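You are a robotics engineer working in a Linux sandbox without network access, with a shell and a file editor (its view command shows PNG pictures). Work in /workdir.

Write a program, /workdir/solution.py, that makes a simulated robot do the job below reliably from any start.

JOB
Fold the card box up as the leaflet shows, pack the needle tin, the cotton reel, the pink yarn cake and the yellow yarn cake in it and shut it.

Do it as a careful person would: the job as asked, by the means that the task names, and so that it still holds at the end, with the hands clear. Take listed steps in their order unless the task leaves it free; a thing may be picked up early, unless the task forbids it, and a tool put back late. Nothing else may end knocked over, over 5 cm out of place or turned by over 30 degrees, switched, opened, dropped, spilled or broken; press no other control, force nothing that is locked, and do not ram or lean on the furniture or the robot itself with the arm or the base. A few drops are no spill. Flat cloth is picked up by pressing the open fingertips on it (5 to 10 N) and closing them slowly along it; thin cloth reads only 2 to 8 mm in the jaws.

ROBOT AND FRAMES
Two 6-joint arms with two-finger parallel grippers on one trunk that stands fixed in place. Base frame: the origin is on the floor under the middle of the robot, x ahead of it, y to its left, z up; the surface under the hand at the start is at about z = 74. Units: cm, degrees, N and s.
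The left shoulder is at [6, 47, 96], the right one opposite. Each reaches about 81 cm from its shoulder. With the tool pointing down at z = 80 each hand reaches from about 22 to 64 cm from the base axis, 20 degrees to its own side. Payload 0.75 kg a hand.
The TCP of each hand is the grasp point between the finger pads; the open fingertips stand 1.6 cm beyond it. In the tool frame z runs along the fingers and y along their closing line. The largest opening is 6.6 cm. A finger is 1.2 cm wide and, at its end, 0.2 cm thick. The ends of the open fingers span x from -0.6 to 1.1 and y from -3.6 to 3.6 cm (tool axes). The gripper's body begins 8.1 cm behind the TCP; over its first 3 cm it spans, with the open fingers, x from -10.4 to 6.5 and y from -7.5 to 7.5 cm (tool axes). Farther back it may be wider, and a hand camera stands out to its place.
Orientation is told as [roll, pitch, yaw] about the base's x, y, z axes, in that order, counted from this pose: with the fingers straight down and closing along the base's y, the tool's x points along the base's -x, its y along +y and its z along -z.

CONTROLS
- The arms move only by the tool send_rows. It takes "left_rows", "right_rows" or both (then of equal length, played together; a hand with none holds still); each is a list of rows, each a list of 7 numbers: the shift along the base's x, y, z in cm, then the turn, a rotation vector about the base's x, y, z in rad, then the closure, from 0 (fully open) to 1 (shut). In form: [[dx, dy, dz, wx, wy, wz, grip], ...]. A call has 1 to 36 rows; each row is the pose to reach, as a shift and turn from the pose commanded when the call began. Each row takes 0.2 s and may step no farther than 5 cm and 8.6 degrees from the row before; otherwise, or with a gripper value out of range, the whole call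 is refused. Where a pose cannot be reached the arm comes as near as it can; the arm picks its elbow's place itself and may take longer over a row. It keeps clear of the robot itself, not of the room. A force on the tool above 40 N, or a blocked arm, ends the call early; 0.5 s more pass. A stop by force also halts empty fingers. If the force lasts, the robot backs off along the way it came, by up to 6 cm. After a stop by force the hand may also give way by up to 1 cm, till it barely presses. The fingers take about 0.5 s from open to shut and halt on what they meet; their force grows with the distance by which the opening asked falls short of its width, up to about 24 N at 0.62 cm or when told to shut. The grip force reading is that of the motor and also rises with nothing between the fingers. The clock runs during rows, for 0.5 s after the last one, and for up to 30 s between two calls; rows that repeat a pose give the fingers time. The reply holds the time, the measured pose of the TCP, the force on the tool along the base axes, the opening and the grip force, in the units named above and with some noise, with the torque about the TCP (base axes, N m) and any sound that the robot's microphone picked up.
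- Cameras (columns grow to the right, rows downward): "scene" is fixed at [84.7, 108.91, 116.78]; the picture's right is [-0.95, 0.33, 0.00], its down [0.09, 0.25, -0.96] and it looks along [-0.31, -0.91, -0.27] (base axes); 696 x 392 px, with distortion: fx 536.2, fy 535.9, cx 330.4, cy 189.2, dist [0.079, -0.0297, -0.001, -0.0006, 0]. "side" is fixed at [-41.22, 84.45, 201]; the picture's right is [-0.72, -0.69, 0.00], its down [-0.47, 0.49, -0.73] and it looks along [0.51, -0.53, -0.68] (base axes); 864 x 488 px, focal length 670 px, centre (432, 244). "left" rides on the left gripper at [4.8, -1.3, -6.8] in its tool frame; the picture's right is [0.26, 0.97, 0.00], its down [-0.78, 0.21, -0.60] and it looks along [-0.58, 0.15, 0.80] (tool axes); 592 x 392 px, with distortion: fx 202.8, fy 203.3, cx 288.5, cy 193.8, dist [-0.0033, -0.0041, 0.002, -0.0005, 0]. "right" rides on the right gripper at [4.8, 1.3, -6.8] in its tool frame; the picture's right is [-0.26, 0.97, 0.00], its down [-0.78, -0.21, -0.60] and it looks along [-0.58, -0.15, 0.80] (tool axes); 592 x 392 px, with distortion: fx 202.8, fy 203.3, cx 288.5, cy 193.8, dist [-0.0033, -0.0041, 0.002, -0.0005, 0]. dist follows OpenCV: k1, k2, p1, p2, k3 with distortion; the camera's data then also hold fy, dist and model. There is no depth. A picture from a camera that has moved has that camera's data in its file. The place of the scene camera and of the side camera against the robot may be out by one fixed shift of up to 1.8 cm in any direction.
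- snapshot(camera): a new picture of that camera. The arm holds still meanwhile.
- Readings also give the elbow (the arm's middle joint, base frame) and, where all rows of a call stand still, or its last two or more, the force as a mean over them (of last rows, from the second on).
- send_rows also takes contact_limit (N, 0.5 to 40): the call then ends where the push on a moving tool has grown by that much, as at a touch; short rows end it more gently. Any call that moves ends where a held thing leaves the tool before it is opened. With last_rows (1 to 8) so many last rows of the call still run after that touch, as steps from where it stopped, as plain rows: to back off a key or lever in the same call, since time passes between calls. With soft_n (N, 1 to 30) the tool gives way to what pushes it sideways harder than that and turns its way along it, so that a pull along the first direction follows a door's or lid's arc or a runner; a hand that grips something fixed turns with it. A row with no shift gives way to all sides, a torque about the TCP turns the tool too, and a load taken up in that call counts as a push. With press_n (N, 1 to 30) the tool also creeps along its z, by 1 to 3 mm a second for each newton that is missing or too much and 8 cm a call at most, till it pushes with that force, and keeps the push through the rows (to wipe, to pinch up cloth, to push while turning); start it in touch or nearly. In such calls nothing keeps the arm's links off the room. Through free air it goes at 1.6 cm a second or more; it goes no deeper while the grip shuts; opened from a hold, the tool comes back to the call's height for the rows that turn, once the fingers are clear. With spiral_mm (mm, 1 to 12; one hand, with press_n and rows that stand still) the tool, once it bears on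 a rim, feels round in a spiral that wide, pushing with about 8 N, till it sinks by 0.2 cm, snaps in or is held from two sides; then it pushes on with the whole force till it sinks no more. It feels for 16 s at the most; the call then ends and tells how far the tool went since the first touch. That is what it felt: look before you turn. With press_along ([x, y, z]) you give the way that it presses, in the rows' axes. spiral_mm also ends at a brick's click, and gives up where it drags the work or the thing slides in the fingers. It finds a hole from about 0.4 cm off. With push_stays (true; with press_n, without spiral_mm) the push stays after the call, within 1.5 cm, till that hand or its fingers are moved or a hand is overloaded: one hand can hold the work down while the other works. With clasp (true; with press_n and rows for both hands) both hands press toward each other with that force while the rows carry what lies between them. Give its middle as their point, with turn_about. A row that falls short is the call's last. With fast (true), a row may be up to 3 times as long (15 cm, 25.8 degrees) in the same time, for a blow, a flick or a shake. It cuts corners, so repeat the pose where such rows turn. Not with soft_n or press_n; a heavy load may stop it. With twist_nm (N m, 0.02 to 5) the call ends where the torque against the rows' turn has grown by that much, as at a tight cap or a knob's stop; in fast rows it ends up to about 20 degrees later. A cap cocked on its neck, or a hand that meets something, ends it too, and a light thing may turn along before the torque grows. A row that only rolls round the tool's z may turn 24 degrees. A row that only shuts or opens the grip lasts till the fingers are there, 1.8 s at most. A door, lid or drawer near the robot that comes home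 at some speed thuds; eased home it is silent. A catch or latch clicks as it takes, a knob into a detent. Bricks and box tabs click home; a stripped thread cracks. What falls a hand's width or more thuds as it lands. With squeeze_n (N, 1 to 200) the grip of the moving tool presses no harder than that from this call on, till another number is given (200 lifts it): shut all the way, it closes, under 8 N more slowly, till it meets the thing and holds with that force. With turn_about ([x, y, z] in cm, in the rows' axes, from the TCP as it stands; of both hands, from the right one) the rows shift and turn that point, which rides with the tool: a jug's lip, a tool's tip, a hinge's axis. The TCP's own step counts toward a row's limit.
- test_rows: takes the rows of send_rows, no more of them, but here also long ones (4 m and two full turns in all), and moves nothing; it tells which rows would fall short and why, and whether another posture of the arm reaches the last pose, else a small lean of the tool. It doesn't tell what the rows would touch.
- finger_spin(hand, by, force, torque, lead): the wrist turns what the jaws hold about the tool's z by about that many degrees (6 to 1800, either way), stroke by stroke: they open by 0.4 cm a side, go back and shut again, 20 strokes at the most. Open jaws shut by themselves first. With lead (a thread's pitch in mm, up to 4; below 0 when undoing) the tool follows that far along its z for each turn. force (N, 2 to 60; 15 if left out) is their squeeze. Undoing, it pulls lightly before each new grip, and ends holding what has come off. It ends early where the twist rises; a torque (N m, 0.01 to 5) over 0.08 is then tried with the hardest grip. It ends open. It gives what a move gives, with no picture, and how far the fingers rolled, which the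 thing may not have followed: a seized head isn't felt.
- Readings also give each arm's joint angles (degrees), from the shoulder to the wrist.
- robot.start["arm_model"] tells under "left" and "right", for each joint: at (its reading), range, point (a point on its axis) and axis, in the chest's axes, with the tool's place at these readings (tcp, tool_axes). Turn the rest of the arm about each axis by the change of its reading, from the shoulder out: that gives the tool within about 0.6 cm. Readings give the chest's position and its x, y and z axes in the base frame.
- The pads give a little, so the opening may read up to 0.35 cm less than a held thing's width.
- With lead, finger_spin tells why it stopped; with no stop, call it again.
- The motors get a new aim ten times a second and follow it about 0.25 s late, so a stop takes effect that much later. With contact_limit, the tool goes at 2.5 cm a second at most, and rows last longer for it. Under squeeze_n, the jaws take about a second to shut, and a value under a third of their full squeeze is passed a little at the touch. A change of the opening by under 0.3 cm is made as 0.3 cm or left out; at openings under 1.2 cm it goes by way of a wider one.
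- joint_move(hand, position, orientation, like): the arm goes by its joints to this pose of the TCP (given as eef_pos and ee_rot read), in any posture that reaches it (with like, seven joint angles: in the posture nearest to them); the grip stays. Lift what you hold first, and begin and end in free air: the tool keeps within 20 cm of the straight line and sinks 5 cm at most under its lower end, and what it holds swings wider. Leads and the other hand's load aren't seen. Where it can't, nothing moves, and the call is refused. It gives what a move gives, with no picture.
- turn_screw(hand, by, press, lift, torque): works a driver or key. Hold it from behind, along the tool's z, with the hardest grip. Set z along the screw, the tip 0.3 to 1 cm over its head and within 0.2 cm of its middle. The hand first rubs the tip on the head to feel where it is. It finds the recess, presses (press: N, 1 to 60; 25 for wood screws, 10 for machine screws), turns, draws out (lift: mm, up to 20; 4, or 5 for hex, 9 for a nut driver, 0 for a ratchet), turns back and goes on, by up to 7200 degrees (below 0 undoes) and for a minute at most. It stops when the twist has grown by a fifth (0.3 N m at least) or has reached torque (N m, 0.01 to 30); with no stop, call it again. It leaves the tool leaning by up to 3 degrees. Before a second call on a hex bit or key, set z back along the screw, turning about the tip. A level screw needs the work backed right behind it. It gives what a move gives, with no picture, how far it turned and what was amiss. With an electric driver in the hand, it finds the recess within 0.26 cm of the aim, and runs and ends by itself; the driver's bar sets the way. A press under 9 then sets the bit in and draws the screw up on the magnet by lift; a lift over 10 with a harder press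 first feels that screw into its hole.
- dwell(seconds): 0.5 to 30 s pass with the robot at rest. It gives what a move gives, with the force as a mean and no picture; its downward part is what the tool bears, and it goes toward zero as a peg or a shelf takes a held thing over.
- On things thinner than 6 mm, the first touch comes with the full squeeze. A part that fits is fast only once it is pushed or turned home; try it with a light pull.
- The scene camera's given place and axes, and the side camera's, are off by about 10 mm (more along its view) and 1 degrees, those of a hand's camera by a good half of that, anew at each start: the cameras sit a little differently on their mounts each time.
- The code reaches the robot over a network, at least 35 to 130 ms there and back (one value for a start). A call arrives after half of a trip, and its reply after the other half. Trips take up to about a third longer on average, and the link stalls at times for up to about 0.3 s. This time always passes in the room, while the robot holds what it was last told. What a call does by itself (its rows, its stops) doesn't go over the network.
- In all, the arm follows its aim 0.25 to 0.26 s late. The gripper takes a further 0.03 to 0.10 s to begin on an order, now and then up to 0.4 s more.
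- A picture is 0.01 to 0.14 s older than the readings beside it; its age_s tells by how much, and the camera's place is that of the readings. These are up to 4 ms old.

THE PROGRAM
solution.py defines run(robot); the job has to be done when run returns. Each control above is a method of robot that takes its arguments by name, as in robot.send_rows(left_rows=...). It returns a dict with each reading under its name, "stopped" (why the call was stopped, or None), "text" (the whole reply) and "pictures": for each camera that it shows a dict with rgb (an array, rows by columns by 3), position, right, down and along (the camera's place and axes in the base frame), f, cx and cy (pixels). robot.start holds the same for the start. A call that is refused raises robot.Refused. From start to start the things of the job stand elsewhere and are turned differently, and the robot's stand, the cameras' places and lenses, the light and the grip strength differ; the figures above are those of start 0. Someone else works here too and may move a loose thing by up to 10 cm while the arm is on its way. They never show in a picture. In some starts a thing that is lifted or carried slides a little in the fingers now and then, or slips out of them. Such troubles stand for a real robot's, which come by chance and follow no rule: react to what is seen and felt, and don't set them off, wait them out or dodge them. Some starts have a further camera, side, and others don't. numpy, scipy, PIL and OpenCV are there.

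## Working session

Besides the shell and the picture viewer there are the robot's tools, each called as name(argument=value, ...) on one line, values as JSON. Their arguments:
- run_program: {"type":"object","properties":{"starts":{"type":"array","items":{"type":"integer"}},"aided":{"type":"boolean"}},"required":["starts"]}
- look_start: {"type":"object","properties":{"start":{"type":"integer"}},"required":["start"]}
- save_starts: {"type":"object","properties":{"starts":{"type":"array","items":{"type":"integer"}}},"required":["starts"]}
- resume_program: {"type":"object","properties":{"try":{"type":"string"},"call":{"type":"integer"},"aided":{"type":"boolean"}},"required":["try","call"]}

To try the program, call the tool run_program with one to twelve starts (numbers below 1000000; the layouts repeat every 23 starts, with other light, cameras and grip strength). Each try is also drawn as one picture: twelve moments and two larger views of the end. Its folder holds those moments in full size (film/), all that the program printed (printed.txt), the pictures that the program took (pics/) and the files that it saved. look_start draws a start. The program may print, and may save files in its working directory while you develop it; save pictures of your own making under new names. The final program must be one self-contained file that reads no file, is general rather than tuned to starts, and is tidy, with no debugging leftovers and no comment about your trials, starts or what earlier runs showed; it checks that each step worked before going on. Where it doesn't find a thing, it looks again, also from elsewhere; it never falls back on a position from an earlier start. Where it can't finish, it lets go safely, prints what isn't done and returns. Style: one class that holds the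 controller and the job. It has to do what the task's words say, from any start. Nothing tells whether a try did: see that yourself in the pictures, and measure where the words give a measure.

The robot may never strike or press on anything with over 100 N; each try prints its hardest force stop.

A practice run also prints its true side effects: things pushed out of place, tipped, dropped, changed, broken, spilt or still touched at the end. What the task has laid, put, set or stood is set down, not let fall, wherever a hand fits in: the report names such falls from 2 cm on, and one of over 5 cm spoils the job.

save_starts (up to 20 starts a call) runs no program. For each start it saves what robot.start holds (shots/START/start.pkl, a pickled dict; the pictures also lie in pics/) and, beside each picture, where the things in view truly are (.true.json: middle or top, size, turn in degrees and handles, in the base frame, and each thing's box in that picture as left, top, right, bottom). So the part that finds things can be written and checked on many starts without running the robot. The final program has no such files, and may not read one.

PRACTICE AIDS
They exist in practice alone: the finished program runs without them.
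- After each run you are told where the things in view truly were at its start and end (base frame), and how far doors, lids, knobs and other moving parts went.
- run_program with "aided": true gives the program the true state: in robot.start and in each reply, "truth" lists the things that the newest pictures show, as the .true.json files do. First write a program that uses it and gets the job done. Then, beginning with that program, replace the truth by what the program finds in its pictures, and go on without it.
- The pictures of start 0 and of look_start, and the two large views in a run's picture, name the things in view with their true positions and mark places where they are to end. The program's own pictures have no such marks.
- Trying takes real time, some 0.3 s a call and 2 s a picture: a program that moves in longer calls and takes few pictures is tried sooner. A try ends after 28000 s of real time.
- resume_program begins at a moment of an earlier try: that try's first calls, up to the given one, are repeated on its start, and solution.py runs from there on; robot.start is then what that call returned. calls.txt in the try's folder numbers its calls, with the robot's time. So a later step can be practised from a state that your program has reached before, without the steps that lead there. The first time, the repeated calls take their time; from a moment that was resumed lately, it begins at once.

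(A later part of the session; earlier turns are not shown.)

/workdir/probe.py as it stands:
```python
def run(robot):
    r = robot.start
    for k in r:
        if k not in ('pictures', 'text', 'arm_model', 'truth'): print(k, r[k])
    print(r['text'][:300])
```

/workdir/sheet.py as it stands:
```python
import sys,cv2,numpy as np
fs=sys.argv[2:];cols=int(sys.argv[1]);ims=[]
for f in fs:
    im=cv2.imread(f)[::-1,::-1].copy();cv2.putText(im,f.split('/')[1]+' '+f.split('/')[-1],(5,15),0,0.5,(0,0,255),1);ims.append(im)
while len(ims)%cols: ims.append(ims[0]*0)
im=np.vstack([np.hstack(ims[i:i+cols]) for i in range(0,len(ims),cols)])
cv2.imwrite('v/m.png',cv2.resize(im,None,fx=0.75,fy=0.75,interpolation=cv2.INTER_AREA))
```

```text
truly, at the start (base frame, cm): card box middle [48.0, -6.8, 74.1], turned 9.0 degrees; needle tin middle [54.8, -49.4, 74.9], turned -87.0 degrees; card box inside top [48.0, -6.6, 74.3], turned 9.0 degrees; cotton reel middle [45.8, -49.7, 75.1], turned -146.0 degrees; pink yarn cake middle [52.1, 33.3, 75.2], turned -133.0 degrees; yellow yarn cake middle [40.9, 45.8, 75.2], turned 18.0 degrees; card box left lid wing middle [35.0, 14.0, 74.1], turned to 0.0 degrees (shut 90.0, open 0.0); card box left back ear middle [35.6, 2.7, 74.1], turned to 0.0 degrees (shut 90.0, open 0.0); card box lid middle [44.7, 15.1, 74.1], turned to 0.0 degrees (shut 90.0, open 0.0); card box back wall middle [46.3, 4.4, 74.1], turned to -0.0 degrees (shut 90.0, open 0.0); card box left front ear middle [39.0, -19.5, 74.1], turned to -0.0 degrees (shut 90.0, open 0.0); card box inner wall middle [50.6, -23.9, 74.1], turned to -0.0 degrees (shut 90.0, open 0.0); card box wall top middle [50.1, -21.0, 74.1], turned to -0.0 degrees (shut 90.0, open 0.0); card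 box front wall middle [49.7, -18.0, 74.1], turned to -0.0 degrees (shut 90.0, open 0.0); card box lid flap middle [43.2, 25.3, 74.1], turned to 0.0 degrees (shut 90.0, open 0.0); card box left side middle [37.3, -8.4, 74.1], turned to -0.0 degrees (shut 90.0, open 0.0)
truly, at the end (base frame, cm): card box middle [39.7, -0.6, 74.1], turned 0.0 degrees; needle tin middle [36.9, -4.1, 75.2], turned 179.0 degrees; card box inside top [39.7, -0.4, 74.3], turned 0.0 degrees; cotton reel middle [43.9, -3.6, 75.4], turned -134.0 degrees; pink yarn cake middle [36.4, 2.2, 75.5], turned -127.0 degrees; yellow yarn cake middle [43.2, 2.2, 75.5], turned 18.0 degrees; card box wall top middle [39.7, -9.0, 79.5], turned to 84.4 degrees (shut 90.0, open 0.0); card box front wall middle [39.6, -9.3, 76.8], turned to 89.5 degrees (shut 90.0, open 0.0); card box inner wall middle [39.7, -8.6, 76.9], turned to 94.8 degrees (shut 90.0, open 0.0); card box lid flap middle [39.7, -8.1, 77.1], turned to 87.0 degrees (shut 90.0, open 0.0); card box left front ear middle [34.4, -8.9, 76.8], turned to 89.6 degrees (shut 90.0, open 0.0); card box lid middle [39.7, 0.1, 79.4], turned to 92.8 degrees (shut 90.0, open 0.0); card box back wall middle [39.7, 8.2, 76.8], turned to 87.7 degrees (shut 90.0, open 0.0); card box left back ear middle [34.5, 7.7, 76.8], turned to 89.7 degrees (shut 90.0, open 0.0); card box right lid wing middle [47.1, -0.3, 77.3], turned to 97.6 degrees (shut 90.0, open 0.0); card box left lid wing middle [32.2, -0.2, 77.3], turned to 95.5 degrees (shut 90.0, open 0.0)
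truly, parts that move: card box left lid wing turns from 90 (shut) to 0 (open) degrees: 0 at the start, 0 to 161.3 on the way, 95.5 at the end; card box left back ear turns from 90 (shut) to 0 (open) degrees: 0 at the start, -51.3 to 156 on the way, 89.7 at the end; card box lid turns from 90 (shut) to 0 (open) degrees: 0 at the start, -1.5 to 92.8 on the way, 92.8 at the end; card box back wall turns from 90 (shut) to 0 (open) degrees: -0 at the start, -0.7 to 90.5 on the way, 87.7 at the end; card box left front ear turns from 90 (shut) to 0 (open) degrees: -0 at the start, -51.4 to 155.2 on the way, 89.6 at the end; card box inner wall turns from 90 (shut) to 0 (open) degrees: -0 at the start, -0 to 110.3 on the way, 94.8 at the end; card box wall top turns from 90 (shut) to 0 (open) degrees: -0 at the start, -0.1 to 97.6 on the way, 84.4 at the end; card box front wall turns from 90 (shut) to 0 (open) degrees: -0 at the start, -0.1 to 90.5 on the way, 89.5 at the end
The box is folded, packed and shut.

start 152: the program ran to its end; ended at 1131 s after 523 calls; force stops 0; side effects: none; picture: runs/117_start152/film.png
truly, at the start (base frame, cm): card box middle [42.7, -5.1, 74.1], turned 28.0 degrees; needle tin middle [59.0, -45.1, 74.9], turned -73.0 degrees; card box inside top [42.6, -5.0, 74.3], turned 28.0 degrees; cotton reel middle [48.8, -44.0, 75.1], turned 59.0 degrees; pink yarn cake middle [37.9, 32.8, 75.2], turned 105.0 degrees; yellow yarn cake middle [50.4, 27.5, 75.2], turned 143.0 degrees; card box back wall middle [37.3, 4.8, 74.1], turned to -0.0 degrees (shut 90.0, open 0.0); card box lid middle [32.1, 14.3, 74.1], turned to -0.0 degrees (shut 90.0, open 0.0); card box left back ear middle [27.8, -0.4, 74.1],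 turned to 0.0 degrees (shut 90.0, open 0.0); card box left lid wing middle [23.4, 10.0, 74.1], turned to 0.0 degrees (shut 90.0, open 0.0); card box right back ear middle [46.8, 9.9, 74.1], turned to 0.0 degrees (shut 90.0, open 0.0); card box right lid wing middle [40.5, 19.3, 74.1], turned to 0.0 degrees (shut 90.0, open 0.0); card box left front ear middle [38.5, -20.2, 74.1], turned to -0.0 degrees (shut 90.0, open 0.0); card box left side middle [33.2, -10.3, 74.1], turned to -0.0 degrees (shut 90.0, open 0.0); card box lid flap middle [27.2, 23.4, 74.1], turned to 0.0 degrees (shut 90.0, open 0.0); card box inner wall middle [50.9, -20.3, 74.1], turned to -0.0 degrees (shut 90.0, open 0.0)
truly, at the end (base frame, cm): card box middle [39.0, 0.1, 74.1], turned 0.0 degrees; needle tin middle [36.6, -3.4, 75.8], turned 1.0 degrees; card box inside top [39.0, 0.3, 74.3], turned 0.0 degrees; cotton reel middle [43.3, -3.1, 75.4], turned 56.0 degrees; pink yarn cake middle [36.3, 2.8, 75.5], turned 112.0 degrees; yellow yarn cake middle [42.7, 2.7, 75.5], turned 148.0 degrees; card box wall top middle [39.0, -8.2, 79.5], turned to 82.7 degrees (shut 90.0, open 0.0); card box front wall middle [39.0, -8.6, 76.8], turned to 89.5 degrees (shut 90.0, open 0.0); card box inner wall middle [39.0, -7.8, 76.9], turned to 96.5 degrees (shut 90.0, open 0.0); card box lid flap middle [39.0, -7.4, 77.2], turned to 87.4 degrees (shut 90.0, open 0.0); card box left front ear middle [33.8, -8.2, 76.8], turned to 89.6 degrees (shut 90.0, open 0.0); card box right front ear middle [44.3, -8.2, 76.8], turned to 89.6 degrees (shut 90.0, open 0.0); card box lid middle [39.0, 0.8, 79.4], turned to 92.4 degrees (shut 90.0, open 0.0); card box back wall middle [39.0, 8.9, 76.8], turned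 to 87.7 degrees (shut 90.0, open 0.0); card box right back ear middle [44.2, 8.5, 76.8], turned to 89.6 degrees (shut 90.0, open 0.0); card box left back ear middle [33.8, 8.4, 76.8], turned to 89.8 degrees (shut 90.0, open 0.0)
truly, parts that move: card box back wall turns from 90 (shut) to 0 (open) degrees: -0 at the start, -0.7 to 90.5 on the way, 87.7 at the end; card box lid turns from 90 (shut) to 0 (open) degrees: -0 at the start, -1.5 to 92.4 on the way, 92.4 at the end; card box left back ear turns from 90 (shut) to 0 (open) degrees: 0 at the start, -60.8 to 156.6 on the way, 89.8 at the end; card box left lid wing turns from 90 (shut) to 0 (open) degrees: 0 at the start, 0 to 159.9 on the way, 94.6 at the end; card box right back ear turns from 90 (shut) to 0 (open) degrees: 0 at the start, -28.5 to 156.3 on the way, 89.6 at the end; card box right lid wing turns from 90 (shut) to 0 (open) degrees: 0 at the start, 0 to 162.6 on the way, 96.2 at the end; card box left front ear turns from 90 (shut) to 0 (open) degrees: -0 at the start, -60.8 to 155.8 on the way, 89.6 at the end; card box left side turns from 90 (shut) to 0 (open) degrees: -0 at the start, -0 to 155.5 on the way, 89.9 at the end
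The box is folded, packed and shut.

start 153: the program ran to its end; ended at 1009 s after 470 calls; force stops 0; side effects: none; picture: runs/117_start153/film.png
truly, at the start (base frame, cm): card box middle [42.5, -13.3, 74.1], turned 9.0 degrees; needle tin middle [45.7, -49.3, 74.9], turned -98.0 degrees; card box inside top [42.5, -13.1, 74.3], turned 9.0 degrees; cotton reel middle [59.7, -27.3, 75.1], turned -81.0 degrees; pink yarn cake middle [36.2, 38.3, 75.2], turned -116.0 degrees; yellow yarn cake middle [59.0, 33.3, 75.2], turned 8.0 degrees; card box wall top middle [44.8, -27.4, 74.1], turned to -0.0 degrees (shut 90.0, open 0.0); card box inner wall middle [45.2, -30.3, 74.1], turned to -0.0 degrees (shut 90.0, open 0.0); card box front wall middle [44.3, -24.5, 74.1], turned to -0.0 degrees (shut 90.0, open 0.0); card box left front ear middle [33.6, -26.1, 74.1], turned to -0.0 degrees (shut 90.0, open 0.0); card box right front ear middle [55.0, -22.7, 74.1], turned to -0.0 degrees (shut 90.0, open 0.0); card box left lid wing middle [29.3, 7.4, 74.1], turned to 0.0 degrees (shut 90.0, open 0.0); card box lid middle [39.0, 8.6, 74.1], turned to 0.0 degrees (shut 90.0, open 0.0); card box lid flap middle [37.4, 18.8, 74.1], turned to 0.0 degrees (shut 90.0, open 0.0); card box left side middle [31.8, -15.0, 74.1], turned to 0.0 degrees (shut 90.0, open 0.0); card box back wall middle [40.7, -2.1, 74.1], turned to -0.0 degrees (shut 90.0, open 0.0)
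truly, at the end (base frame, cm): card box middle [38.9, -0.2, 74.1], turned 0.0 degrees; needle tin middle [36.4, -3.5, 75.2], turned 180.0 degrees; card box inside top [38.9, 0.0, 74.3], turned 0.0 degrees; cotton reel middle [42.9, -3.3, 75.4], turned -71.0 degrees; pink yarn cake middle [36.2, 2.7, 75.5], turned -101.0 degrees; yellow yarn cake middle [42.4, 2.5, 75.5], turned 127.0 degrees; card box wall top middle [38.9, -8.5, 79.5], turned to 86.2 degrees (shut 90.0, open 0.0); card box front wall middle [38.9, -8.9, 76.8], turned to 89.5 degrees (shut 90.0, open 0.0); card box lid flap middle [38.9, -7.7, 77.3], turned to 87.5 degrees (shut 90.0, open 0.0); card box inner wall middle [38.9, -8.2, 76.9], turned to 93.0 degrees (shut 90.0, open 0.0); card box right front ear middle [44.1, -8.6, 76.8], turned to 89.6 degrees (shut 90.0, open 0.0); card box left front ear middle [33.7, -8.5, 76.8], turned to 89.6 degrees (shut 90.0, open 0.0); card box lid middle [38.9, 0.5, 79.5], turned to 92.2 degrees (shut 90.0, open 0.0); card box back wall middle [39.0, 8.6, 76.8], turned to 87.6 degrees (shut 90.0, open 0.0); card box right back ear middle [44.2, 8.1, 76.8], turned to 89.5 degrees (shut 90.0, open 0.0); card box left back ear middle [33.8, 8.2, 76.8], turned to 89.8 degrees (shut 90.0, open 0.0)
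truly, parts that move: card box wall top turns from 90 (shut) to 0 (open) degrees: -0 at the start, -0.1 to 98.3 on the way, 86.2 at the end; card box inner wall turns from 90 (shut) to 0 (open) degrees: -0 at the start, -0 to 109.7 on the way, 93 at the end; card box front wall turns from 90 (shut) to 0 (open) degrees: -0 at the start, -0.1 to 90.5 on the way, 89.5 at the end; card box left front ear turns from 90 (shut) to 0 (open) degrees: -0 at the start, -65.8 to 155.8 on the way, 89.6 at the end; card box right front ear turns from 90 (shut) to 0 (open) degrees: -0 at the start, -27.9 to 156.5 on the way, 89.6 at the end; card box left lid wing turns from 90 (shut) to 0 (open) degrees: 0 at the start, 0 to 160.3 on the way, 94.8 at the end; card box lid turns from 90 (shut) to 0 (open) degrees: 0 at the start, -1.4 to 92.2 on the way, 92.2 at the end; card box lid flap turns from 90 (shut) to 0 (open) degrees: 0 at the start, 0 to 131 on the way, 87.5 at the end
The box is folded, packed and shut.

start 154: the program ran to its end; ended at 1045 s after 504 calls; force stops 0; side effects: none; picture: runs/117_start154/film.png
truly, at the start (base frame, cm): card box middle [34.5, -7.6, 74.1], turned 6.0 degrees; needle tin middle [30.8, -47.4, 74.9], turned -91.0 degrees; card box inside top [34.4, -7.5, 74.3], turned 6.0 degrees; cotton reel middle [52.3, -47.3, 75.1], turned 37.0 degrees; pink yarn cake middle [37.8, 38.3, 75.2], turned -174.0 degrees; yellow yarn cake middle [56.1, 28.6, 75.2], turned 143.0 degrees; card box lid middle [32.2, 14.4, 74.1], turned to 0.0 degrees (shut 90.0, open 0.0); card box back wall middle [33.3, 3.6, 74.1], turned to -0.0 degrees (shut 90.0, open 0.0); card box right lid wing middle [41.9, 15.7, 74.1], turned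 to 0.0 degrees (shut 90.0, open 0.0); card box right back ear middle [44.1, 4.6, 74.1], turned to 0.0 degrees (shut 90.0, open 0.0); card box left lid wing middle [22.5, 13.7, 74.1], turned to 0.0 degrees (shut 90.0, open 0.0); card box left back ear middle [22.6, 2.5, 74.1], turned to 0.0 degrees (shut 90.0, open 0.0); card box lid flap middle [31.2, 24.7, 74.1], turned to 0.0 degrees (shut 90.0, open 0.0); card box wall top middle [35.9, -21.9, 74.1], turned to -0.0 degrees (shut 90.0, open 0.0); card box inner wall middle [36.2, -24.8, 74.1], turned to -0.0 degrees (shut 90.0, open 0.0); card box front wall middle [35.6, -18.9, 74.1], turned to -0.0 degrees (shut 90.0, open 0.0)
truly, at the end (base frame, cm): card box middle [39.7, -1.0, 74.1], turned -2.0 degrees; needle tin middle [36.9, -4.5, 75.2], turned 178.0 degrees; card box inside top [39.7, -0.8, 74.3], turned -2.0 degrees; cotton reel middle [44.0, -4.2, 75.4], turned 35.0 degrees; pink yarn cake middle [36.8, 2.1, 75.5], turned -161.0 degrees; yellow yarn cake middle [43.5, 1.5, 75.5], turned 147.0 degrees; card box wall top middle [39.5, -9.4, 79.5], turned to 85.1 degrees (shut 90.0, open 0.0); card box front wall middle [39.5, -9.7, 76.8], turned to 89.5 degrees (shut 90.0, open 0.0); card box inner wall middle [39.5, -9.0, 76.9], turned to 94.1 degrees (shut 90.0, open 0.0); card box lid flap middle [39.5, -8.5, 77.1], turned to 87.1 degrees (shut 90.0, open 0.0); card box left front ear middle [34.3, -9.2, 76.8], turned to 89.6 degrees (shut 90.0, open 0.0); card box right front ear middle [44.7, -9.5, 76.8], turned to 89.6 degrees (shut 90.0, open 0.0); card box lid middle [39.7, -0.3, 79.4], turned to 92.7 degrees (shut 90.0, open 0.0); card box back wall middle [39.9, 7.8, 76.8], turned to 87.7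 degrees (shut 90.0, open 0.0); card box left back ear middle [34.7, 7.5, 76.8], turned to 89.5 degrees (shut 90.0, open 0.0); card box right back ear middle [45.1, 7.2, 76.8], turned to 89.5 degrees (shut 90.0, open 0.0)
truly, parts that move: card box lid turns from 90 (shut) to 0 (open) degrees: 0 at the start, -1.6 to 92.7 on the way, 92.7 at the end; card box back wall turns from 90 (shut) to 0 (open) degrees: -0 at the start, -0.7 to 90.5 on the way, 87.7 at the end; card box right lid wing turns from 90 (shut) to 0 (open) degrees: 0 at the start, 0 to 160.5 on the way, 95 at the end; card box right back ear turns from 90 (shut) to 0 (open) degrees: 0 at the start, -52.1 to 154.3 on the way, 89.5 at the end; card box left lid wing turns from 90 (shut) to 0 (open) degrees: 0 at the start, 0 to 164.9 on the way, 97.8 at the end; card box left back ear turns from 90 (shut) to 0 (open) degrees: 0 at the start, -55.4 to 156.1 on the way, 89.5 at the end; card box lid flap turns from 90 (shut) to 0 (open) degrees: 0 at the start, 0 to 129.3 on the way, 87.1 at the end; card box wall top turns from 90 (shut) to 0 (open) degrees: -0 at the start, -0.1 to 98.5 on the way, 85.1 at the end
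The box is folded, packed and shut.

start 155: the program ran to its end; ended at 1065 s after 482 calls; force stops 0; side effects: none; picture: runs/117_start155/film.png
truly, at the start (base frame, cm): card box middle [42.6, -10.6, 74.1], turned 5.0 degrees; needle tin middle [46.7, -40.2, 74.9], turned 160.0 degrees; card box inside top [42.6, -10.4, 74.3], turned 5.0 degrees; cotton reel middle [73.4, -42.8, 75.1], turned 125.0 degrees; pink yarn cake middle [68.1, 30.2, 75.2], turned 175.0 degrees; yellow yarn cake middle [52.5, 33.1, 75.2], turned 77.0 degrees; card box left front ear middle [32.9, -22.7, 74.1], turned to -0.0 degrees (shut 90.0, open 0.0); card box front wall middle [43.6, -21.9, 74.1], turned to -0.0 degrees (shut 90.0, open 0.0); card box wall top middle [43.9, -24.9, 74.1], turned to -0.0 degrees (shut 90.0, open 0.0); card box inner wall middle [44.1, -27.8, 74.1], turned to -0.0 degrees (shut 90.0, open 0.0); card box left side middle [31.9, -11.5, 74.1], turned to -0.0 degrees (shut 90.0, open 0.0); card box left lid wing middle [31.0, 10.9, 74.1], turned to 0.0 degrees (shut 90.0, open 0.0); card box lid middle [40.7, 11.4, 74.1], turned to 0.0 degrees (shut 90.0, open 0.0); card box right front ear middle [54.4, -20.9, 74.1], turned to -0.0 degrees (shut 90.0, open 0.0); card box left back ear middle [30.9, -0.3, 74.1], turned to 0.0 degrees (shut 90.0, open 0.0); card box lid flap middle [39.8, 21.7, 74.1], turned to 0.0 degrees (shut 90.0, open 0.0)
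truly, at the end (base frame, cm): card box middle [39.8, -0.4, 74.1], turned -1.0 degrees; needle tin middle [37.0, -3.7, 75.2], turned 180.0 degrees; card box inside top [39.8, -0.2, 74.3], turned -1.0 degrees; cotton reel middle [43.5, -3.5, 75.4], turned 124.0 degrees; pink yarn cake middle [36.4, 2.3, 75.5], turned -170.0 degrees; yellow yarn cake middle [43.3, 2.2, 75.5], turned 82.0 degrees; card box wall top middle [39.7, -8.8, 79.5], turned to 86.8 degrees (shut 90.0, open 0.0); card box front wall middle [39.7, -9.1, 76.8], turned to 89.5 degrees (shut 90.0, open 0.0); card box inner wall middle [39.7, -8.4, 76.9], turned to 92.4 degrees (shut 90.0, open 0.0); card box lid flap middle [39.7, -7.9, 77.1], turned to 87.0 degrees (shut 90.0, open 0.0); card box left front ear middle [34.5, -8.7, 76.8], turned to 89.6 degrees (shut 90.0, open 0.0); card box right front ear middle [44.8, -8.8, 76.8], turned to 89.6 degrees (shut 90.0, open 0.0); card box lid middle [39.8, 0.3, 79.4], turned to 92.7 degrees (shut 90.0, open 0.0); card box back wall middle [39.9, 8.4, 76.8], turned to 87.7 degrees (shut 90.0, open 0.0); card box right back ear middle [45.0, 7.9, 76.8], turned to 89.6 degrees (shut 90.0, open 0.0); card box left back ear middle [34.6, 8.0, 76.8], turned to 89.7 degrees (shut 90.0, open 0.0)
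truly, parts that move: card box left front ear turns from 90 (shut) to 0 (open) degrees: -0 at the start, -57.2 to 156.2 on the way, 89.6 at the end; card box front wall turns from 90 (shut) to 0 (open) degrees: -0 at the start, -0.1 to 90.5 on the way, 89.5 at the end; card box wall top turns from 90 (shut) to 0 (open) degrees: -0 at the start, -0 to 97.9 on the way, 86.8 at the end; card box inner wall turns from 90 (shut) to 0 (open) degrees: -0 at the start, -0 to 109.7 on the way, 92.4 at the end; card box left side turns from 90 (shut) to 0 (open) degrees: -0 at the start, -0 to 154.4 on the way, 90.2 at the end; card box left lid wing turns from 90 (shut) to 0 (open) degrees: 0 at the start, 0 to 159.6 on the way, 94.4 at the end; card box lid turns from 90 (shut) to 0 (open) degrees: 0 at the start, -1.5 to 92.7 on the way, 92.7 at the end; card box right front ear turns from 90 (shut) to 0 (open) degrees: -0 at the start, -44.8 to 155.1 on the way, 89.6 at the end
The box is folded, packed and shut.

start 156: the program ran to its end; ended at 1052 s after 480 calls; force stops 0; side effects: none; picture: runs/117_start156/film.png
truly, at the start (base frame, cm): card box middle [34.1, -6.0, 74.1], turned 7.0 degrees; needle tin middle [43.1, -38.1, 74.9], turned -24.0 degrees; card box inside top [34.0, -5.9, 74.3], turned 7.0 degrees; cotton reel middle [57.8, -33.6, 75.1], turned -144.0 degrees; pink yarn cake middle [53.7, 36.9, 75.2], turned -73.0 degrees; yellow yarn cake middle [28.3, 36.7, 75.2], turned 173.0 degrees; card box back wall middle [32.8, 5.2, 74.1], turned to -0.0 degrees (shut 90.0, open 0.0); card box lid middle [31.5, 16.0, 74.1], turned to 0.0 degrees (shut 90.0, open 0.0); card box right back ear middle [43.5, 6.4, 74.1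], turned to 0.0 degrees (shut 90.0, open 0.0); card box right lid wing middle [41.2, 17.4, 74.1], turned to 0.0 degrees (shut 90.0, open 0.0); card box left back ear middle [22.0, 3.9, 74.1], turned to 0.0 degrees (shut 90.0, open 0.0); card box left lid wing middle [21.8, 15.2, 74.1], turned to 0.0 degrees (shut 90.0, open 0.0); card box wall top middle [35.7, -20.2, 74.1], turned to -0.0 degrees (shut 90.0, open 0.0); card box inner wall middle [36.0, -23.2, 74.1], turned to -0.0 degrees (shut 90.0, open 0.0); card box front wall middle [35.3, -17.3, 74.1], turned to -0.0 degrees (shut 90.0, open 0.0); card box lid flap middle [30.4, 26.2, 74.1], turned to 0.0 degrees (shut 90.0, open 0.0)
truly, at the end (base frame, cm): card box middle [39.8, -0.1, 74.1], turned 0.0 degrees; needle tin middle [37.4, -3.4, 75.2], turned 1.0 degrees; card box inside top [39.8, 0.1, 74.3], turned 0.0 degrees; cotton reel middle [44.2, -3.0, 75.4], turned -143.0 degrees; pink yarn cake middle [36.4, 2.4, 75.5], turned -67.0 degrees; yellow yarn cake middle [43.2, 2.7, 75.5], turned -175.0 degrees; card box wall top middle [39.8, -8.4, 79.5], turned to 85.8 degrees (shut 90.0, open 0.0); card box front wall middle [39.8, -8.8, 76.8], turned to 89.5 degrees (shut 90.0, open 0.0); card box lid flap middle [39.8, -7.6, 77.3], turned to 87.4 degrees (shut 90.0, open 0.0); card box inner wall middle [39.8, -8.1, 76.9], turned to 93.4 degrees (shut 90.0, open 0.0); card box right front ear middle [45.0, -8.4, 76.8], turned to 89.6 degrees (shut 90.0, open 0.0); card box left front ear middle [34.6, -8.5, 76.8], turned to 89.6 degrees (shut 90.0, open 0.0); card box lid middle [39.8, 0.6, 79.5], turned to 92.3 degrees (shut 90.0, open 0.0); card box back wall middle [39.7, 8.7, 76.8], turned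 to 87.6 degrees (shut 90.0, open 0.0); card box left back ear middle [34.5, 8.2, 76.8], turned to 89.6 degrees (shut 90.0, open 0.0); card box right back ear middle [44.9, 8.3, 76.8], turned to 90.0 degrees (shut 90.0, open 0.0)
truly, parts that move: card box back wall turns from 90 (shut) to 0 (open) degrees: -0 at the start, -0.5 to 90.5 on the way, 87.6 at the end; card box lid turns from 90 (shut) to 0 (open) degrees: 0 at the start, -1.5 to 92.3 on the way, 92.3 at the end; card box right back ear turns from 90 (shut) to 0 (open) degrees: 0 at the start, -53.1 to 155.5 on the way, 90 at the end; card box right lid wing turns from 90 (shut) to 0 (open) degrees: 0 at the start, 0 to 158.9 on the way, 93.8 at the end; card box left back ear turns from 90 (shut) to 0 (open) degrees: 0 at the start, -61.5 to 155.7 on the way, 89.6 at the end; card box left lid wing turns from 90 (shut) to 0 (open) degrees: 0 at the start, 0 to 162.9 on the way, 96.7 at the end; card box wall top turns from 90 (shut) to 0 (open) degrees: -0 at the start, -0.1 to 98.1 on the way, 85.8 at the end; card box inner wall turns from 90 (shut) to 0 (open) degrees: -0 at the start, -0 to 109.8 on the way, 93.4 at the end
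The box is folded, packed and shut.

start 157: the program ran to its end; ended at 1123 s after 534 calls; force stops 0; side effects: none; picture: runs/117_start157/film.png
truly, at the start (base frame, cm): card box middle [47.6, -6.5, 74.1], turned 23.0 degrees; needle tin middle [35.8, -37.3, 74.9], turned 43.0 degrees; card box inside top [47.5, -6.3, 74.3], turned 23.0 degrees; cotton reel middle [44.4, -54.8, 75.1], turned -119.0 degrees; pink yarn cake middle [35.6, 34.2, 75.2], turned -163.0 degrees; yellow yarn cake middle [43.5, 31.2, 75.2], turned -83.0 degrees; card box left lid wing middle [29.9, 10.4, 74.1], turned to 0.0 degrees (shut 90.0, open 0.0); card box lid middle [39.0, 13.9, 74.1], turned to 0.0 degrees (shut 90.0, open 0.0); card box lid flap middle [35.0, 23.4, 74.1], turned to 0.0 degrees (shut 90.0, open 0.0); card box left back ear middle [33.3, -0.3, 74.1], turned to 0.0 degrees (shut 90.0, open 0.0); card box back wall middle [43.2, 4.0, 74.1], turned to -0.0 degrees (shut 90.0, open 0.0); card box left side middle [37.7, -10.7, 74.1], turned to -0.0 degrees (shut 90.0, open 0.0); card box right lid wing middle [47.9, 18.0, 74.1], turned to 0.0 degrees (shut 90.0, open 0.0); card box left front ear middle [42.0, -21.0, 74.1], turned to -0.0 degrees (shut 90.0, open 0.0); card box right back ear middle [53.2, 8.1, 74.1], turned to 0.0 degrees (shut 90.0, open 0.0); card box front wall middle [52.0, -16.9, 74.1], turned to -0.0 degrees (shut 90.0, open 0.0)
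truly, at the end (base frame, cm): card box middle [39.0, -0.7, 74.1], turned 0.0 degrees; needle tin middle [36.3, -4.4, 75.2], turned 0.0 degrees; card box inside top [39.0, -0.6, 74.3], turned 0.0 degrees; cotton reel middle [43.0, -4.7, 75.4], turned -153.0 degrees; pink yarn cake middle [36.0, 1.8, 75.5], turned -154.0 degrees; yellow yarn cake middle [42.7, 1.5, 75.5], turned -77.0 degrees; card box wall top middle [39.0, -9.1, 79.5], turned to 85.0 degrees (shut 90.0, open 0.0); card box front wall middle [39.0, -9.4, 76.8], turned to 89.5 degrees (shut 90.0, open 0.0); card box inner wall middle [39.0, -8.7, 76.9], turned to 94.2 degrees (shut 90.0, open 0.0); card box lid flap middle [39.0, -8.2, 77.2], turned to 87.3 degrees (shut 90.0, open 0.0); card box right front ear middle [44.2, -9.1, 76.8], turned to 89.6 degrees (shut 90.0, open 0.0); card box left front ear middle [33.7, -9.0, 76.8], turned to 89.6 degrees (shut 90.0, open 0.0); card box lid middle [39.0, 0.0, 79.4], turned to 92.5 degrees (shut 90.0, open 0.0); card box back wall middle [39.0, 8.0, 76.8], turned to 87.7 degrees (shut 90.0, open 0.0); card box left back ear middle [33.8, 7.6, 76.8], turned to 89.5 degrees (shut 90.0, open 0.0); card box right back ear middle [44.3, 7.6, 76.8], turned to 89.5 degrees (shut 90.0, open 0.0)
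truly, parts that move: card box left lid wing turns from 90 (shut) to 0 (open) degrees: 0 at the start, 0 to 163.4 on the way, 97 at the end; card box lid turns from 90 (shut) to 0 (open) degrees: 0 at the start, -1.6 to 92.5 on the way, 92.5 at the end; card box lid flap turns from 90 (shut) to 0 (open) degrees: 0 at the start, 0 to 131.3 on the way, 87.3 at the end; card box left back ear turns from 90 (shut) to 0 (open) degrees: 0 at the start, -58.3 to 156.3 on the way, 89.5 at the end; card box back wall turns from 90 (shut) to 0 (open) degrees: -0 at the start, -0.6 to 90.5 on the way, 87.7 at the end; card box left side turns from 90 (shut) to 0 (open) degrees: -0 at the start, -0 to 154.7 on the way, 89.9 at the end; card box right lid wing turns from 90 (shut) to 0 (open) degrees: 0 at the start, 0 to 163.2 on the way, 96.7 at the end; card box left front ear turns from 90 (shut) to 0 (open) degrees: -0 at the start, -58.4 to 156.2 on the way, 89.6 at the end
The box is folded, packed and shut.

start 158: the program ran to its end; ended at 1099 s after 531 calls; force stops 0; side effects: none; picture: runs/117_start158/film.png
truly, at the start (base frame, cm): card box middle [44.6, -5.7, 74.1], turned 30.0 degrees; needle tin middle [38.0, -52.7, 74.9], turned -40.0 degrees; card box inside top [44.5, -5.6, 74.3], turned 30.0 degrees; cotton reel middle [33.6, -27.4, 75.1], turned -159.0 degrees; pink yarn cake middle [40.8, 30.4, 75.2], turned 178.0 degrees; yellow yarn cake middle [53.8, 30.2, 75.2], turned -136.0 degrees; card box lid middle [33.5, 13.4, 74.1], turned to 0.0 degrees (shut 90.0, open 0.0); card box back wall middle [38.9, 4.1, 74.1], turned to -0.0 degrees (shut 90.0, open 0.0); card box left side middle [35.3, -11.1, 74.1], turned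 to -0.0 degrees (shut 90.0, open 0.0); card box left lid wing middle [24.9, 8.8, 74.1], turned to 0.0 degrees (shut 90.0, open 0.0); card box left back ear middle [29.6, -1.4, 74.1], turned to 0.0 degrees (shut 90.0, open 0.0); card box left front ear middle [40.9, -20.9, 74.1], turned to -0.0 degrees (shut 90.0, open 0.0); card box right lid wing middle [41.8, 18.6, 74.1], turned to 0.0 degrees (shut 90.0, open 0.0); card box right back ear middle [48.3, 9.4, 74.1], turned to 0.0 degrees (shut 90.0, open 0.0); card box lid flap middle [28.3, 22.4, 74.1], turned to 0.0 degrees (shut 90.0, open 0.0); card box front wall middle [50.3, -15.5, 74.1], turned to -0.0 degrees (shut 90.0, open 0.0)
truly, at the end (base frame, cm): card box middle [39.0, 0.0, 74.1], turned 0.0 degrees; needle tin middle [36.3, -3.5, 75.2], turned 180.0 degrees; card box inside top [39.0, 0.1, 74.3], turned 0.0 degrees; cotton reel middle [43.3, -3.2, 75.4], turned 177.0 degrees; pink yarn cake middle [36.0, 2.8, 75.5], turned 180.0 degrees; yellow yarn cake middle [42.7, 2.5, 75.5], turned -143.0 degrees; card box wall top middle [38.9, -8.4, 79.5], turned to 86.2 degrees (shut 90.0, open 0.0); card box front wall middle [38.9, -8.7, 76.8], turned to 89.5 degrees (shut 90.0, open 0.0); card box inner wall middle [38.9, -8.0, 76.9], turned to 93.0 degrees (shut 90.0, open 0.0); card box lid flap middle [38.9, -7.6, 77.2], turned to 87.1 degrees (shut 90.0, open 0.0); card box left front ear middle [33.7, -8.3, 76.8], turned to 89.6 degrees (shut 90.0, open 0.0); card box right front ear middle [44.1, -8.4, 76.8], turned to 89.6 degrees (shut 90.0, open 0.0); card box back wall middle [39.0, 8.7, 76.8], turned to 87.7 degrees (shut 90.0, open 0.0); card box lid middle [39.0, 0.7, 79.4], turned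 to 92.6 degrees (shut 90.0, open 0.0); card box left back ear middle [33.8, 8.3, 76.8], turned to 89.6 degrees (shut 90.0, open 0.0); card box right back ear middle [44.2, 8.3, 76.8], turned to 89.5 degrees (shut 90.0, open 0.0)
truly, parts that move: card box lid turns from 90 (shut) to 0 (open) degrees: 0 at the start, -1.5 to 92.6 on the way, 92.6 at the end; card box back wall turns from 90 (shut) to 0 (open) degrees: -0 at the start, -0.7 to 90.5 on the way, 87.7 at the end; card box left side turns from 90 (shut) to 0 (open) degrees: -0 at the start, -0 to 155.8 on the way, 90.1 at the end; card box left lid wing turns from 90 (shut) to 0 (open) degrees: 0 at the start, 0 to 159.2 on the way, 94.2 at the end; card box left back ear turns from 90 (shut) to 0 (open) degrees: 0 at the start, -61.7 to 155.9 on the way, 89.6 at the end; card box left front ear turns from 90 (shut) to 0 (open) degrees: -0 at the start, -61.8 to 154.6 on the way, 89.6 at the end; card box right lid wing turns from 90 (shut) to 0 (open) degrees: 0 at the start, 0 to 162.5 on the way, 96.2 at the end; card box right back ear turns from 90 (shut) to 0 (open) degrees: 0 at the start, -50.5 to 155.2 on the way, 89.5 at the end
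The box is folded, packed and shut.

start 167: the program ran to its end; ended at 1046 s after 469 calls; force stops 0; side effects: none; picture: runs/117_start167/film.png
truly, at the start (base frame, cm): card box middle [44.0, -10.1, 74.1], turned 171.0 degrees; needle tin middle [58.7, -46.3, 74.9], turned -111.0 degrees; card box inside top [44.0, -10.2, 74.3], turned 171.0 degrees; cotton reel middle [24.2, -21.4, 75.1], turned 126.0 degrees; pink yarn cake middle [38.4, 36.7, 75.2], turned 55.0 degrees; yellow yarn cake middle [57.1, 36.7, 75.2], turned -28.0 degrees; card box inner wall middle [46.7, 7.0, 74.1], turned to -0.0 degrees (shut 90.0, open 0.0); card box right front ear middle [35.1, 2.7, 74.1], turned to -0.0 degrees (shut 90.0, open 0.0); card box wall top middle [46.2, 4.1, 74.1], turned to -0.0 degrees (shut 90.0, open 0.0); card box front wall middle [45.8, 1.1, 74.1], turned to -0.0 degrees (shut 90.0, open 0.0); card box right side middle [33.3, -8.4, 74.1], turned to -0.0 degrees (shut 90.0, open 0.0); card box right back ear middle [31.6, -19.5, 74.1], turned to 0.0 degrees (shut 90.0, open 0.0); card box left front ear middle [56.4, -0.6, 74.1], turned to -0.0 degrees (shut 90.0, open 0.0); card box back wall middle [42.2, -21.2, 74.1], turned to -0.0 degrees (shut 90.0, open 0.0); card box right lid wing middle [30.8, -30.7, 74.1], turned to 0.0 degrees (shut 90.0, open 0.0); card box lid middle [40.5, -31.9, 74.1], turned to 0.0 degrees (shut 90.0, open 0.0)
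truly, at the end (base frame, cm): card box middle [39.5, 0.5, 74.1], turned -180.0 degrees; needle tin middle [36.5, -3.1, 75.2], turned 180.0 degrees; card box inside top [39.5, 0.3, 74.3], turned -180.0 degrees; cotton reel middle [43.8, -2.9, 75.4], turned 128.0 degrees; pink yarn cake middle [36.5, 3.3, 75.5], turned 74.0 degrees; yellow yarn cake middle [43.1, 3.1, 75.5], turned -16.0 degrees; card box wall top middle [39.5, 8.9, 79.5], turned to 85.8 degrees (shut 90.0, open 0.0); card box front wall middle [39.5, 9.2, 76.8], turned to 89.5 degrees (shut 90.0, open 0.0); card box inner wall middle [39.5, 8.5, 76.9], turned to 93.4 degrees (shut 90.0, open 0.0); card box lid flap middle [39.5, 8.0, 77.2], turned to 87.1 degrees (shut 90.0, open 0.0); card box left front ear middle [44.7, 8.9, 76.8], turned to 89.6 degrees (shut 90.0, open 0.0); card box right front ear middle [34.2, 8.8, 76.8], turned to 89.6 degrees (shut 90.0, open 0.0); card box lid middle [39.5, -0.2, 79.4], turned to 92.7 degrees (shut 90.0, open 0.0); card box back wall middle [39.5, -8.3, 76.8], turned to 87.7 degrees (shut 90.0, open 0.0); card box right back ear middle [34.3, -7.9, 76.8], turned to 89.6 degrees (shut 90.0, open 0.0); card box left back ear middle [44.7, -7.8, 76.8], turned to 89.5 degrees (shut 90.0, open 0.0)
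truly, parts that move: card box inner wall turns from 90 (shut) to 0 (open) degrees: -0 at the start, -0 to 109.8 on the way, 93.4 at the end; card box right front ear turns from 90 (shut) to 0 (open) degrees: -0 at the start, -66.3 to 155.6 on the way, 89.6 at the end; card box wall top turns from 90 (shut) to 0 (open) degrees: -0 at the start, -0.1 to 97.4 on the way, 85.8 at the end; card box front wall turns from 90 (shut) to 0 (open) degrees: -0 at the start, -0.1 to 90.5 on the way, 89.5 at the end; card box right side turns from 90 (shut) to 0 (open) degrees: -0 at the start, -0 to 157.2 on the way, 90.1 at the end; card box right back ear turns from 90 (shut) to 0 (open) degrees: 0 at the start, -66.3 to 155.7 on the way, 89.6 at the end; card box left front ear turns from 90 (shut) to 0 (open) degrees: -0 at the start, -48.3 to 155.6 on the way, 89.6 at the end; card box back wall turns from 90 (shut) to 0 (open) degrees: -0 at the start, -0.9 to 90.5 on the way, 87.7 at the end
The box is folded, packed and shut.
```

```bash
cd /workdir; for d in runs/117_start*; do echo $d $(grep -c . $d/calls.txt) $(grep joint_move $d/calls.txt | tail -n +3 | cut -c1-40 | sed 's/ s joint_move//' | tr '\n' '|'); done; L=""; for s in 148 150 151 152 157 158; do L="$L $(ls runs/117_start$s/pics/*.png | tail -2 | head -1)"; done; python3 sheet.py 3 $L
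```

```text
runs/117_start147 494 270 596.8|274 601.4|
runs/117_start148 523 149 291.0|151 294.4|280 590.6|303 630.7|
runs/117_start150 480 257 548.3|261 552.6|
runs/117_start151 537 257 556.9|297 626.6|
runs/117_start152 523
runs/117_start153 470 247 529.2|251 533.6|
runs/117_start154 504 244 508.7|267 547.3|
runs/117_start155 482 259 564.4|263 569.0|
runs/117_start156 480 257 552.3|261 556.8|
runs/117_start157 534 294 613.6|298 617.8|
runs/117_start158 531 308 621.8|312 625.9|
runs/117_start167 469 246 544.0|250 548.5|
```

View /workdir/v/m.png

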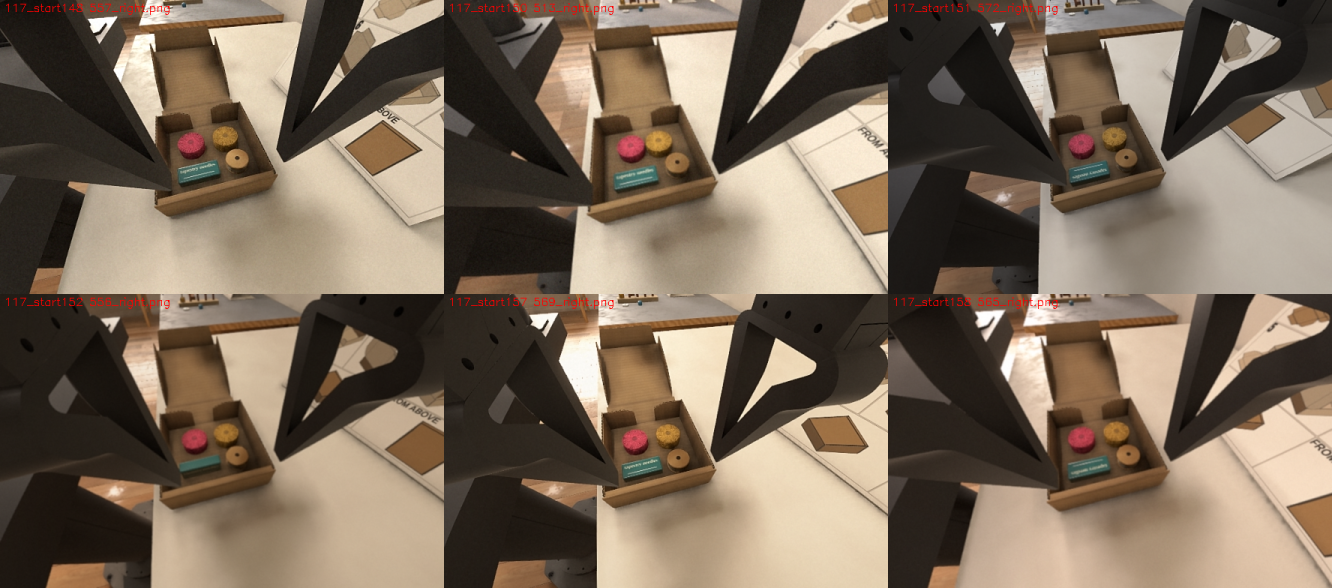

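```bash
cd /workdir; sed -n 132,152p runs/117_start148/calls.txt | tr '\n' '|'; echo; tail -150 runs/117_start152/calls.txt | head -60 | sed 's/ s send_rows//' | tr '\n' '|'; ls runs/117_start152/pics/*.png | tail -24 | xargs -n1 basename | tr '\n' ' '; python3 sheet.py 3 $(ls runs/117_start152/pics/*.png | tail -21 | head -9)
```

```text
132 257.9 s send_rows|133 259.3 s send_rows|134 260.1 s send_rows|135 263.5 s send_rows|136 264.3 s send_rows|137 267.7 s send_rows|138 269.5 s send_rows|139 269.6 s snapshot|140 271.6 s send_rows|141 274.4 s send_rows|142 276.8 s send_rows|143 279.5 s send_rows|144 281.1 s send_rows|145 282.7 s send_rows|146 285.7 s send_rows|147 287.1 s send_rows|148 290.2 s send_rows|149 291.0 s joint_move|150 293.6 s send_rows|151 294.4 s joint_move|152 296.4 s send_rows|
374 804.5|375 807.9|376 808.9|377 812.1|378 814.3|379 814.4 s snapshot|380 816.3|381 819.9|382 823.1|383 824.9|384 825.0 s snapshot|385 828.6|386 831.0|387 834.6|388 836.6|389 840.6|390 842.4|391 845.6|392 849.2 s dwell|393 852.0|394 852.8|395 856.8|396 856.9 s snapshot|397 858.5|398 862.0|399 863.4|400 864.8|401 867.4|402 867.4 s snapshot|403 869.0|404 872.8|405 875.2|406 878.2|407 879.6|408 880.8|409 882.5|410 885.9|411 888.1|412 888.2 s snapshot|413 888.5 s test_rows|414 894.7|415 894.8 s snapshot|416 894.9 s test_rows|417 896.5|418 897.5|419 903.3|420 904.6|421 905.4|422 907.4|423 910.4|424 916.4|425 916.5 s snapshot|426 916.8 s test_rows|427 923.0|428 923.0 s snapshot|429 924.2|430 929.8|431 933.6|432 933.7 s snapshot|433 937.1|407_left.png 423_left.png 429_left.png 435_left.png 447_left.png 453_right.png 464_right.png 467_right.png 478_right.png 481_right.png 485_right.png 489_right.png 501_right.png 503_right.png 506_right.png 517_right.png 519_right.png 522_left.png 536_right.png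 538_right.png 541_left.png 554_right.png 556_right.png 578_right.png 
```

View /workdir/v/m.png

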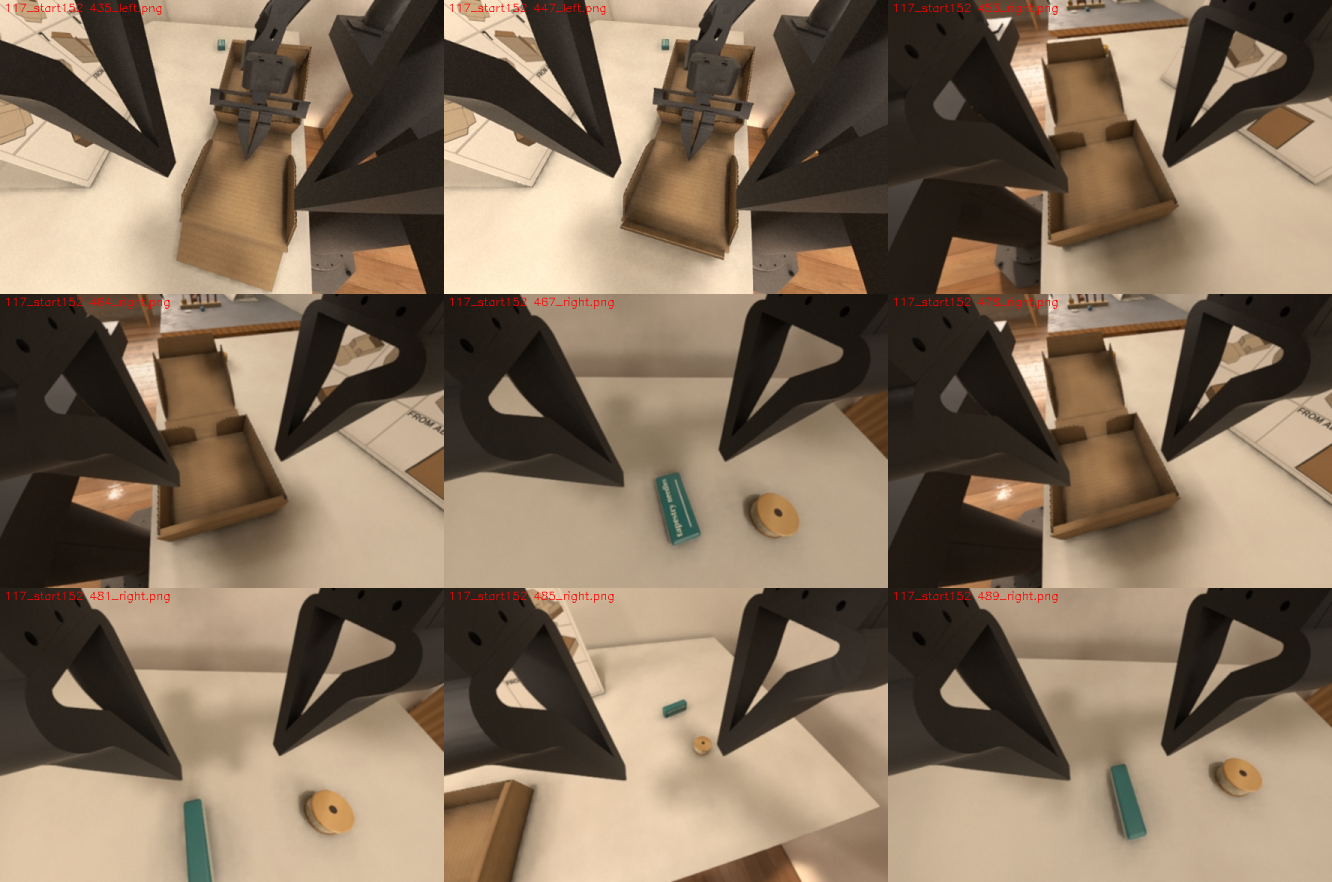

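```bash
cd /workdir; sed -n 100,165p runs/117_start148/calls.txt | sed 's/ s send_rows//' | tr '\n' '|'; ls runs/117_start148/pics/*.png | xargs -n1 basename | awk -F_ '$1>100 && $1<200' | tr '\n' ' '; cp probe.py solution.py; python3 sheet.py 3 $(ls runs/117_start148/pics/*.png | awk -F/ '{split($4,a,"_"); if (a[1]>120 && a[1]<195) print}' | head -6)
```

```text
100 189.0|101 190.6 s dwell|102 193.2|103 194.6|104 197.6|105 198.4|106 200.6|107 200.6 s snapshot|108 202.5|109 205.5|110 207.9|111 209.1|112 210.9|113 214.3|114 216.1|115 217.7|116 219.1|117 220.3|118 221.5|119 231.1 s dwell|120 234.6|121 235.9|122 239.0|123 239.8|124 242.0|125 242.1 s snapshot|126 244.2|127 244.2 s snapshot|128 247.9|129 249.9|130 253.3|131 255.4|132 257.9|133 259.3|134 260.1|135 263.5|136 264.3|137 267.7|138 269.5|139 269.6 s snapshot|140 271.6|141 274.4|142 276.8|143 279.5|144 281.1|145 282.7|146 285.7|147 287.1|148 290.2|149 291.0 s joint_move|150 293.6|151 294.4 s joint_move|152 296.4|153 296.5 s snapshot|154 298.8|155 301.8|156 304.2|157 306.8|158 308.8|159 311.8|160 312.8|161 314.6|162 316.6|163 320.1|164 322.2|165 325.6|111_right.png 134_right.png 154_right.png 157_right.png 170_right.png 186_right.png 
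```

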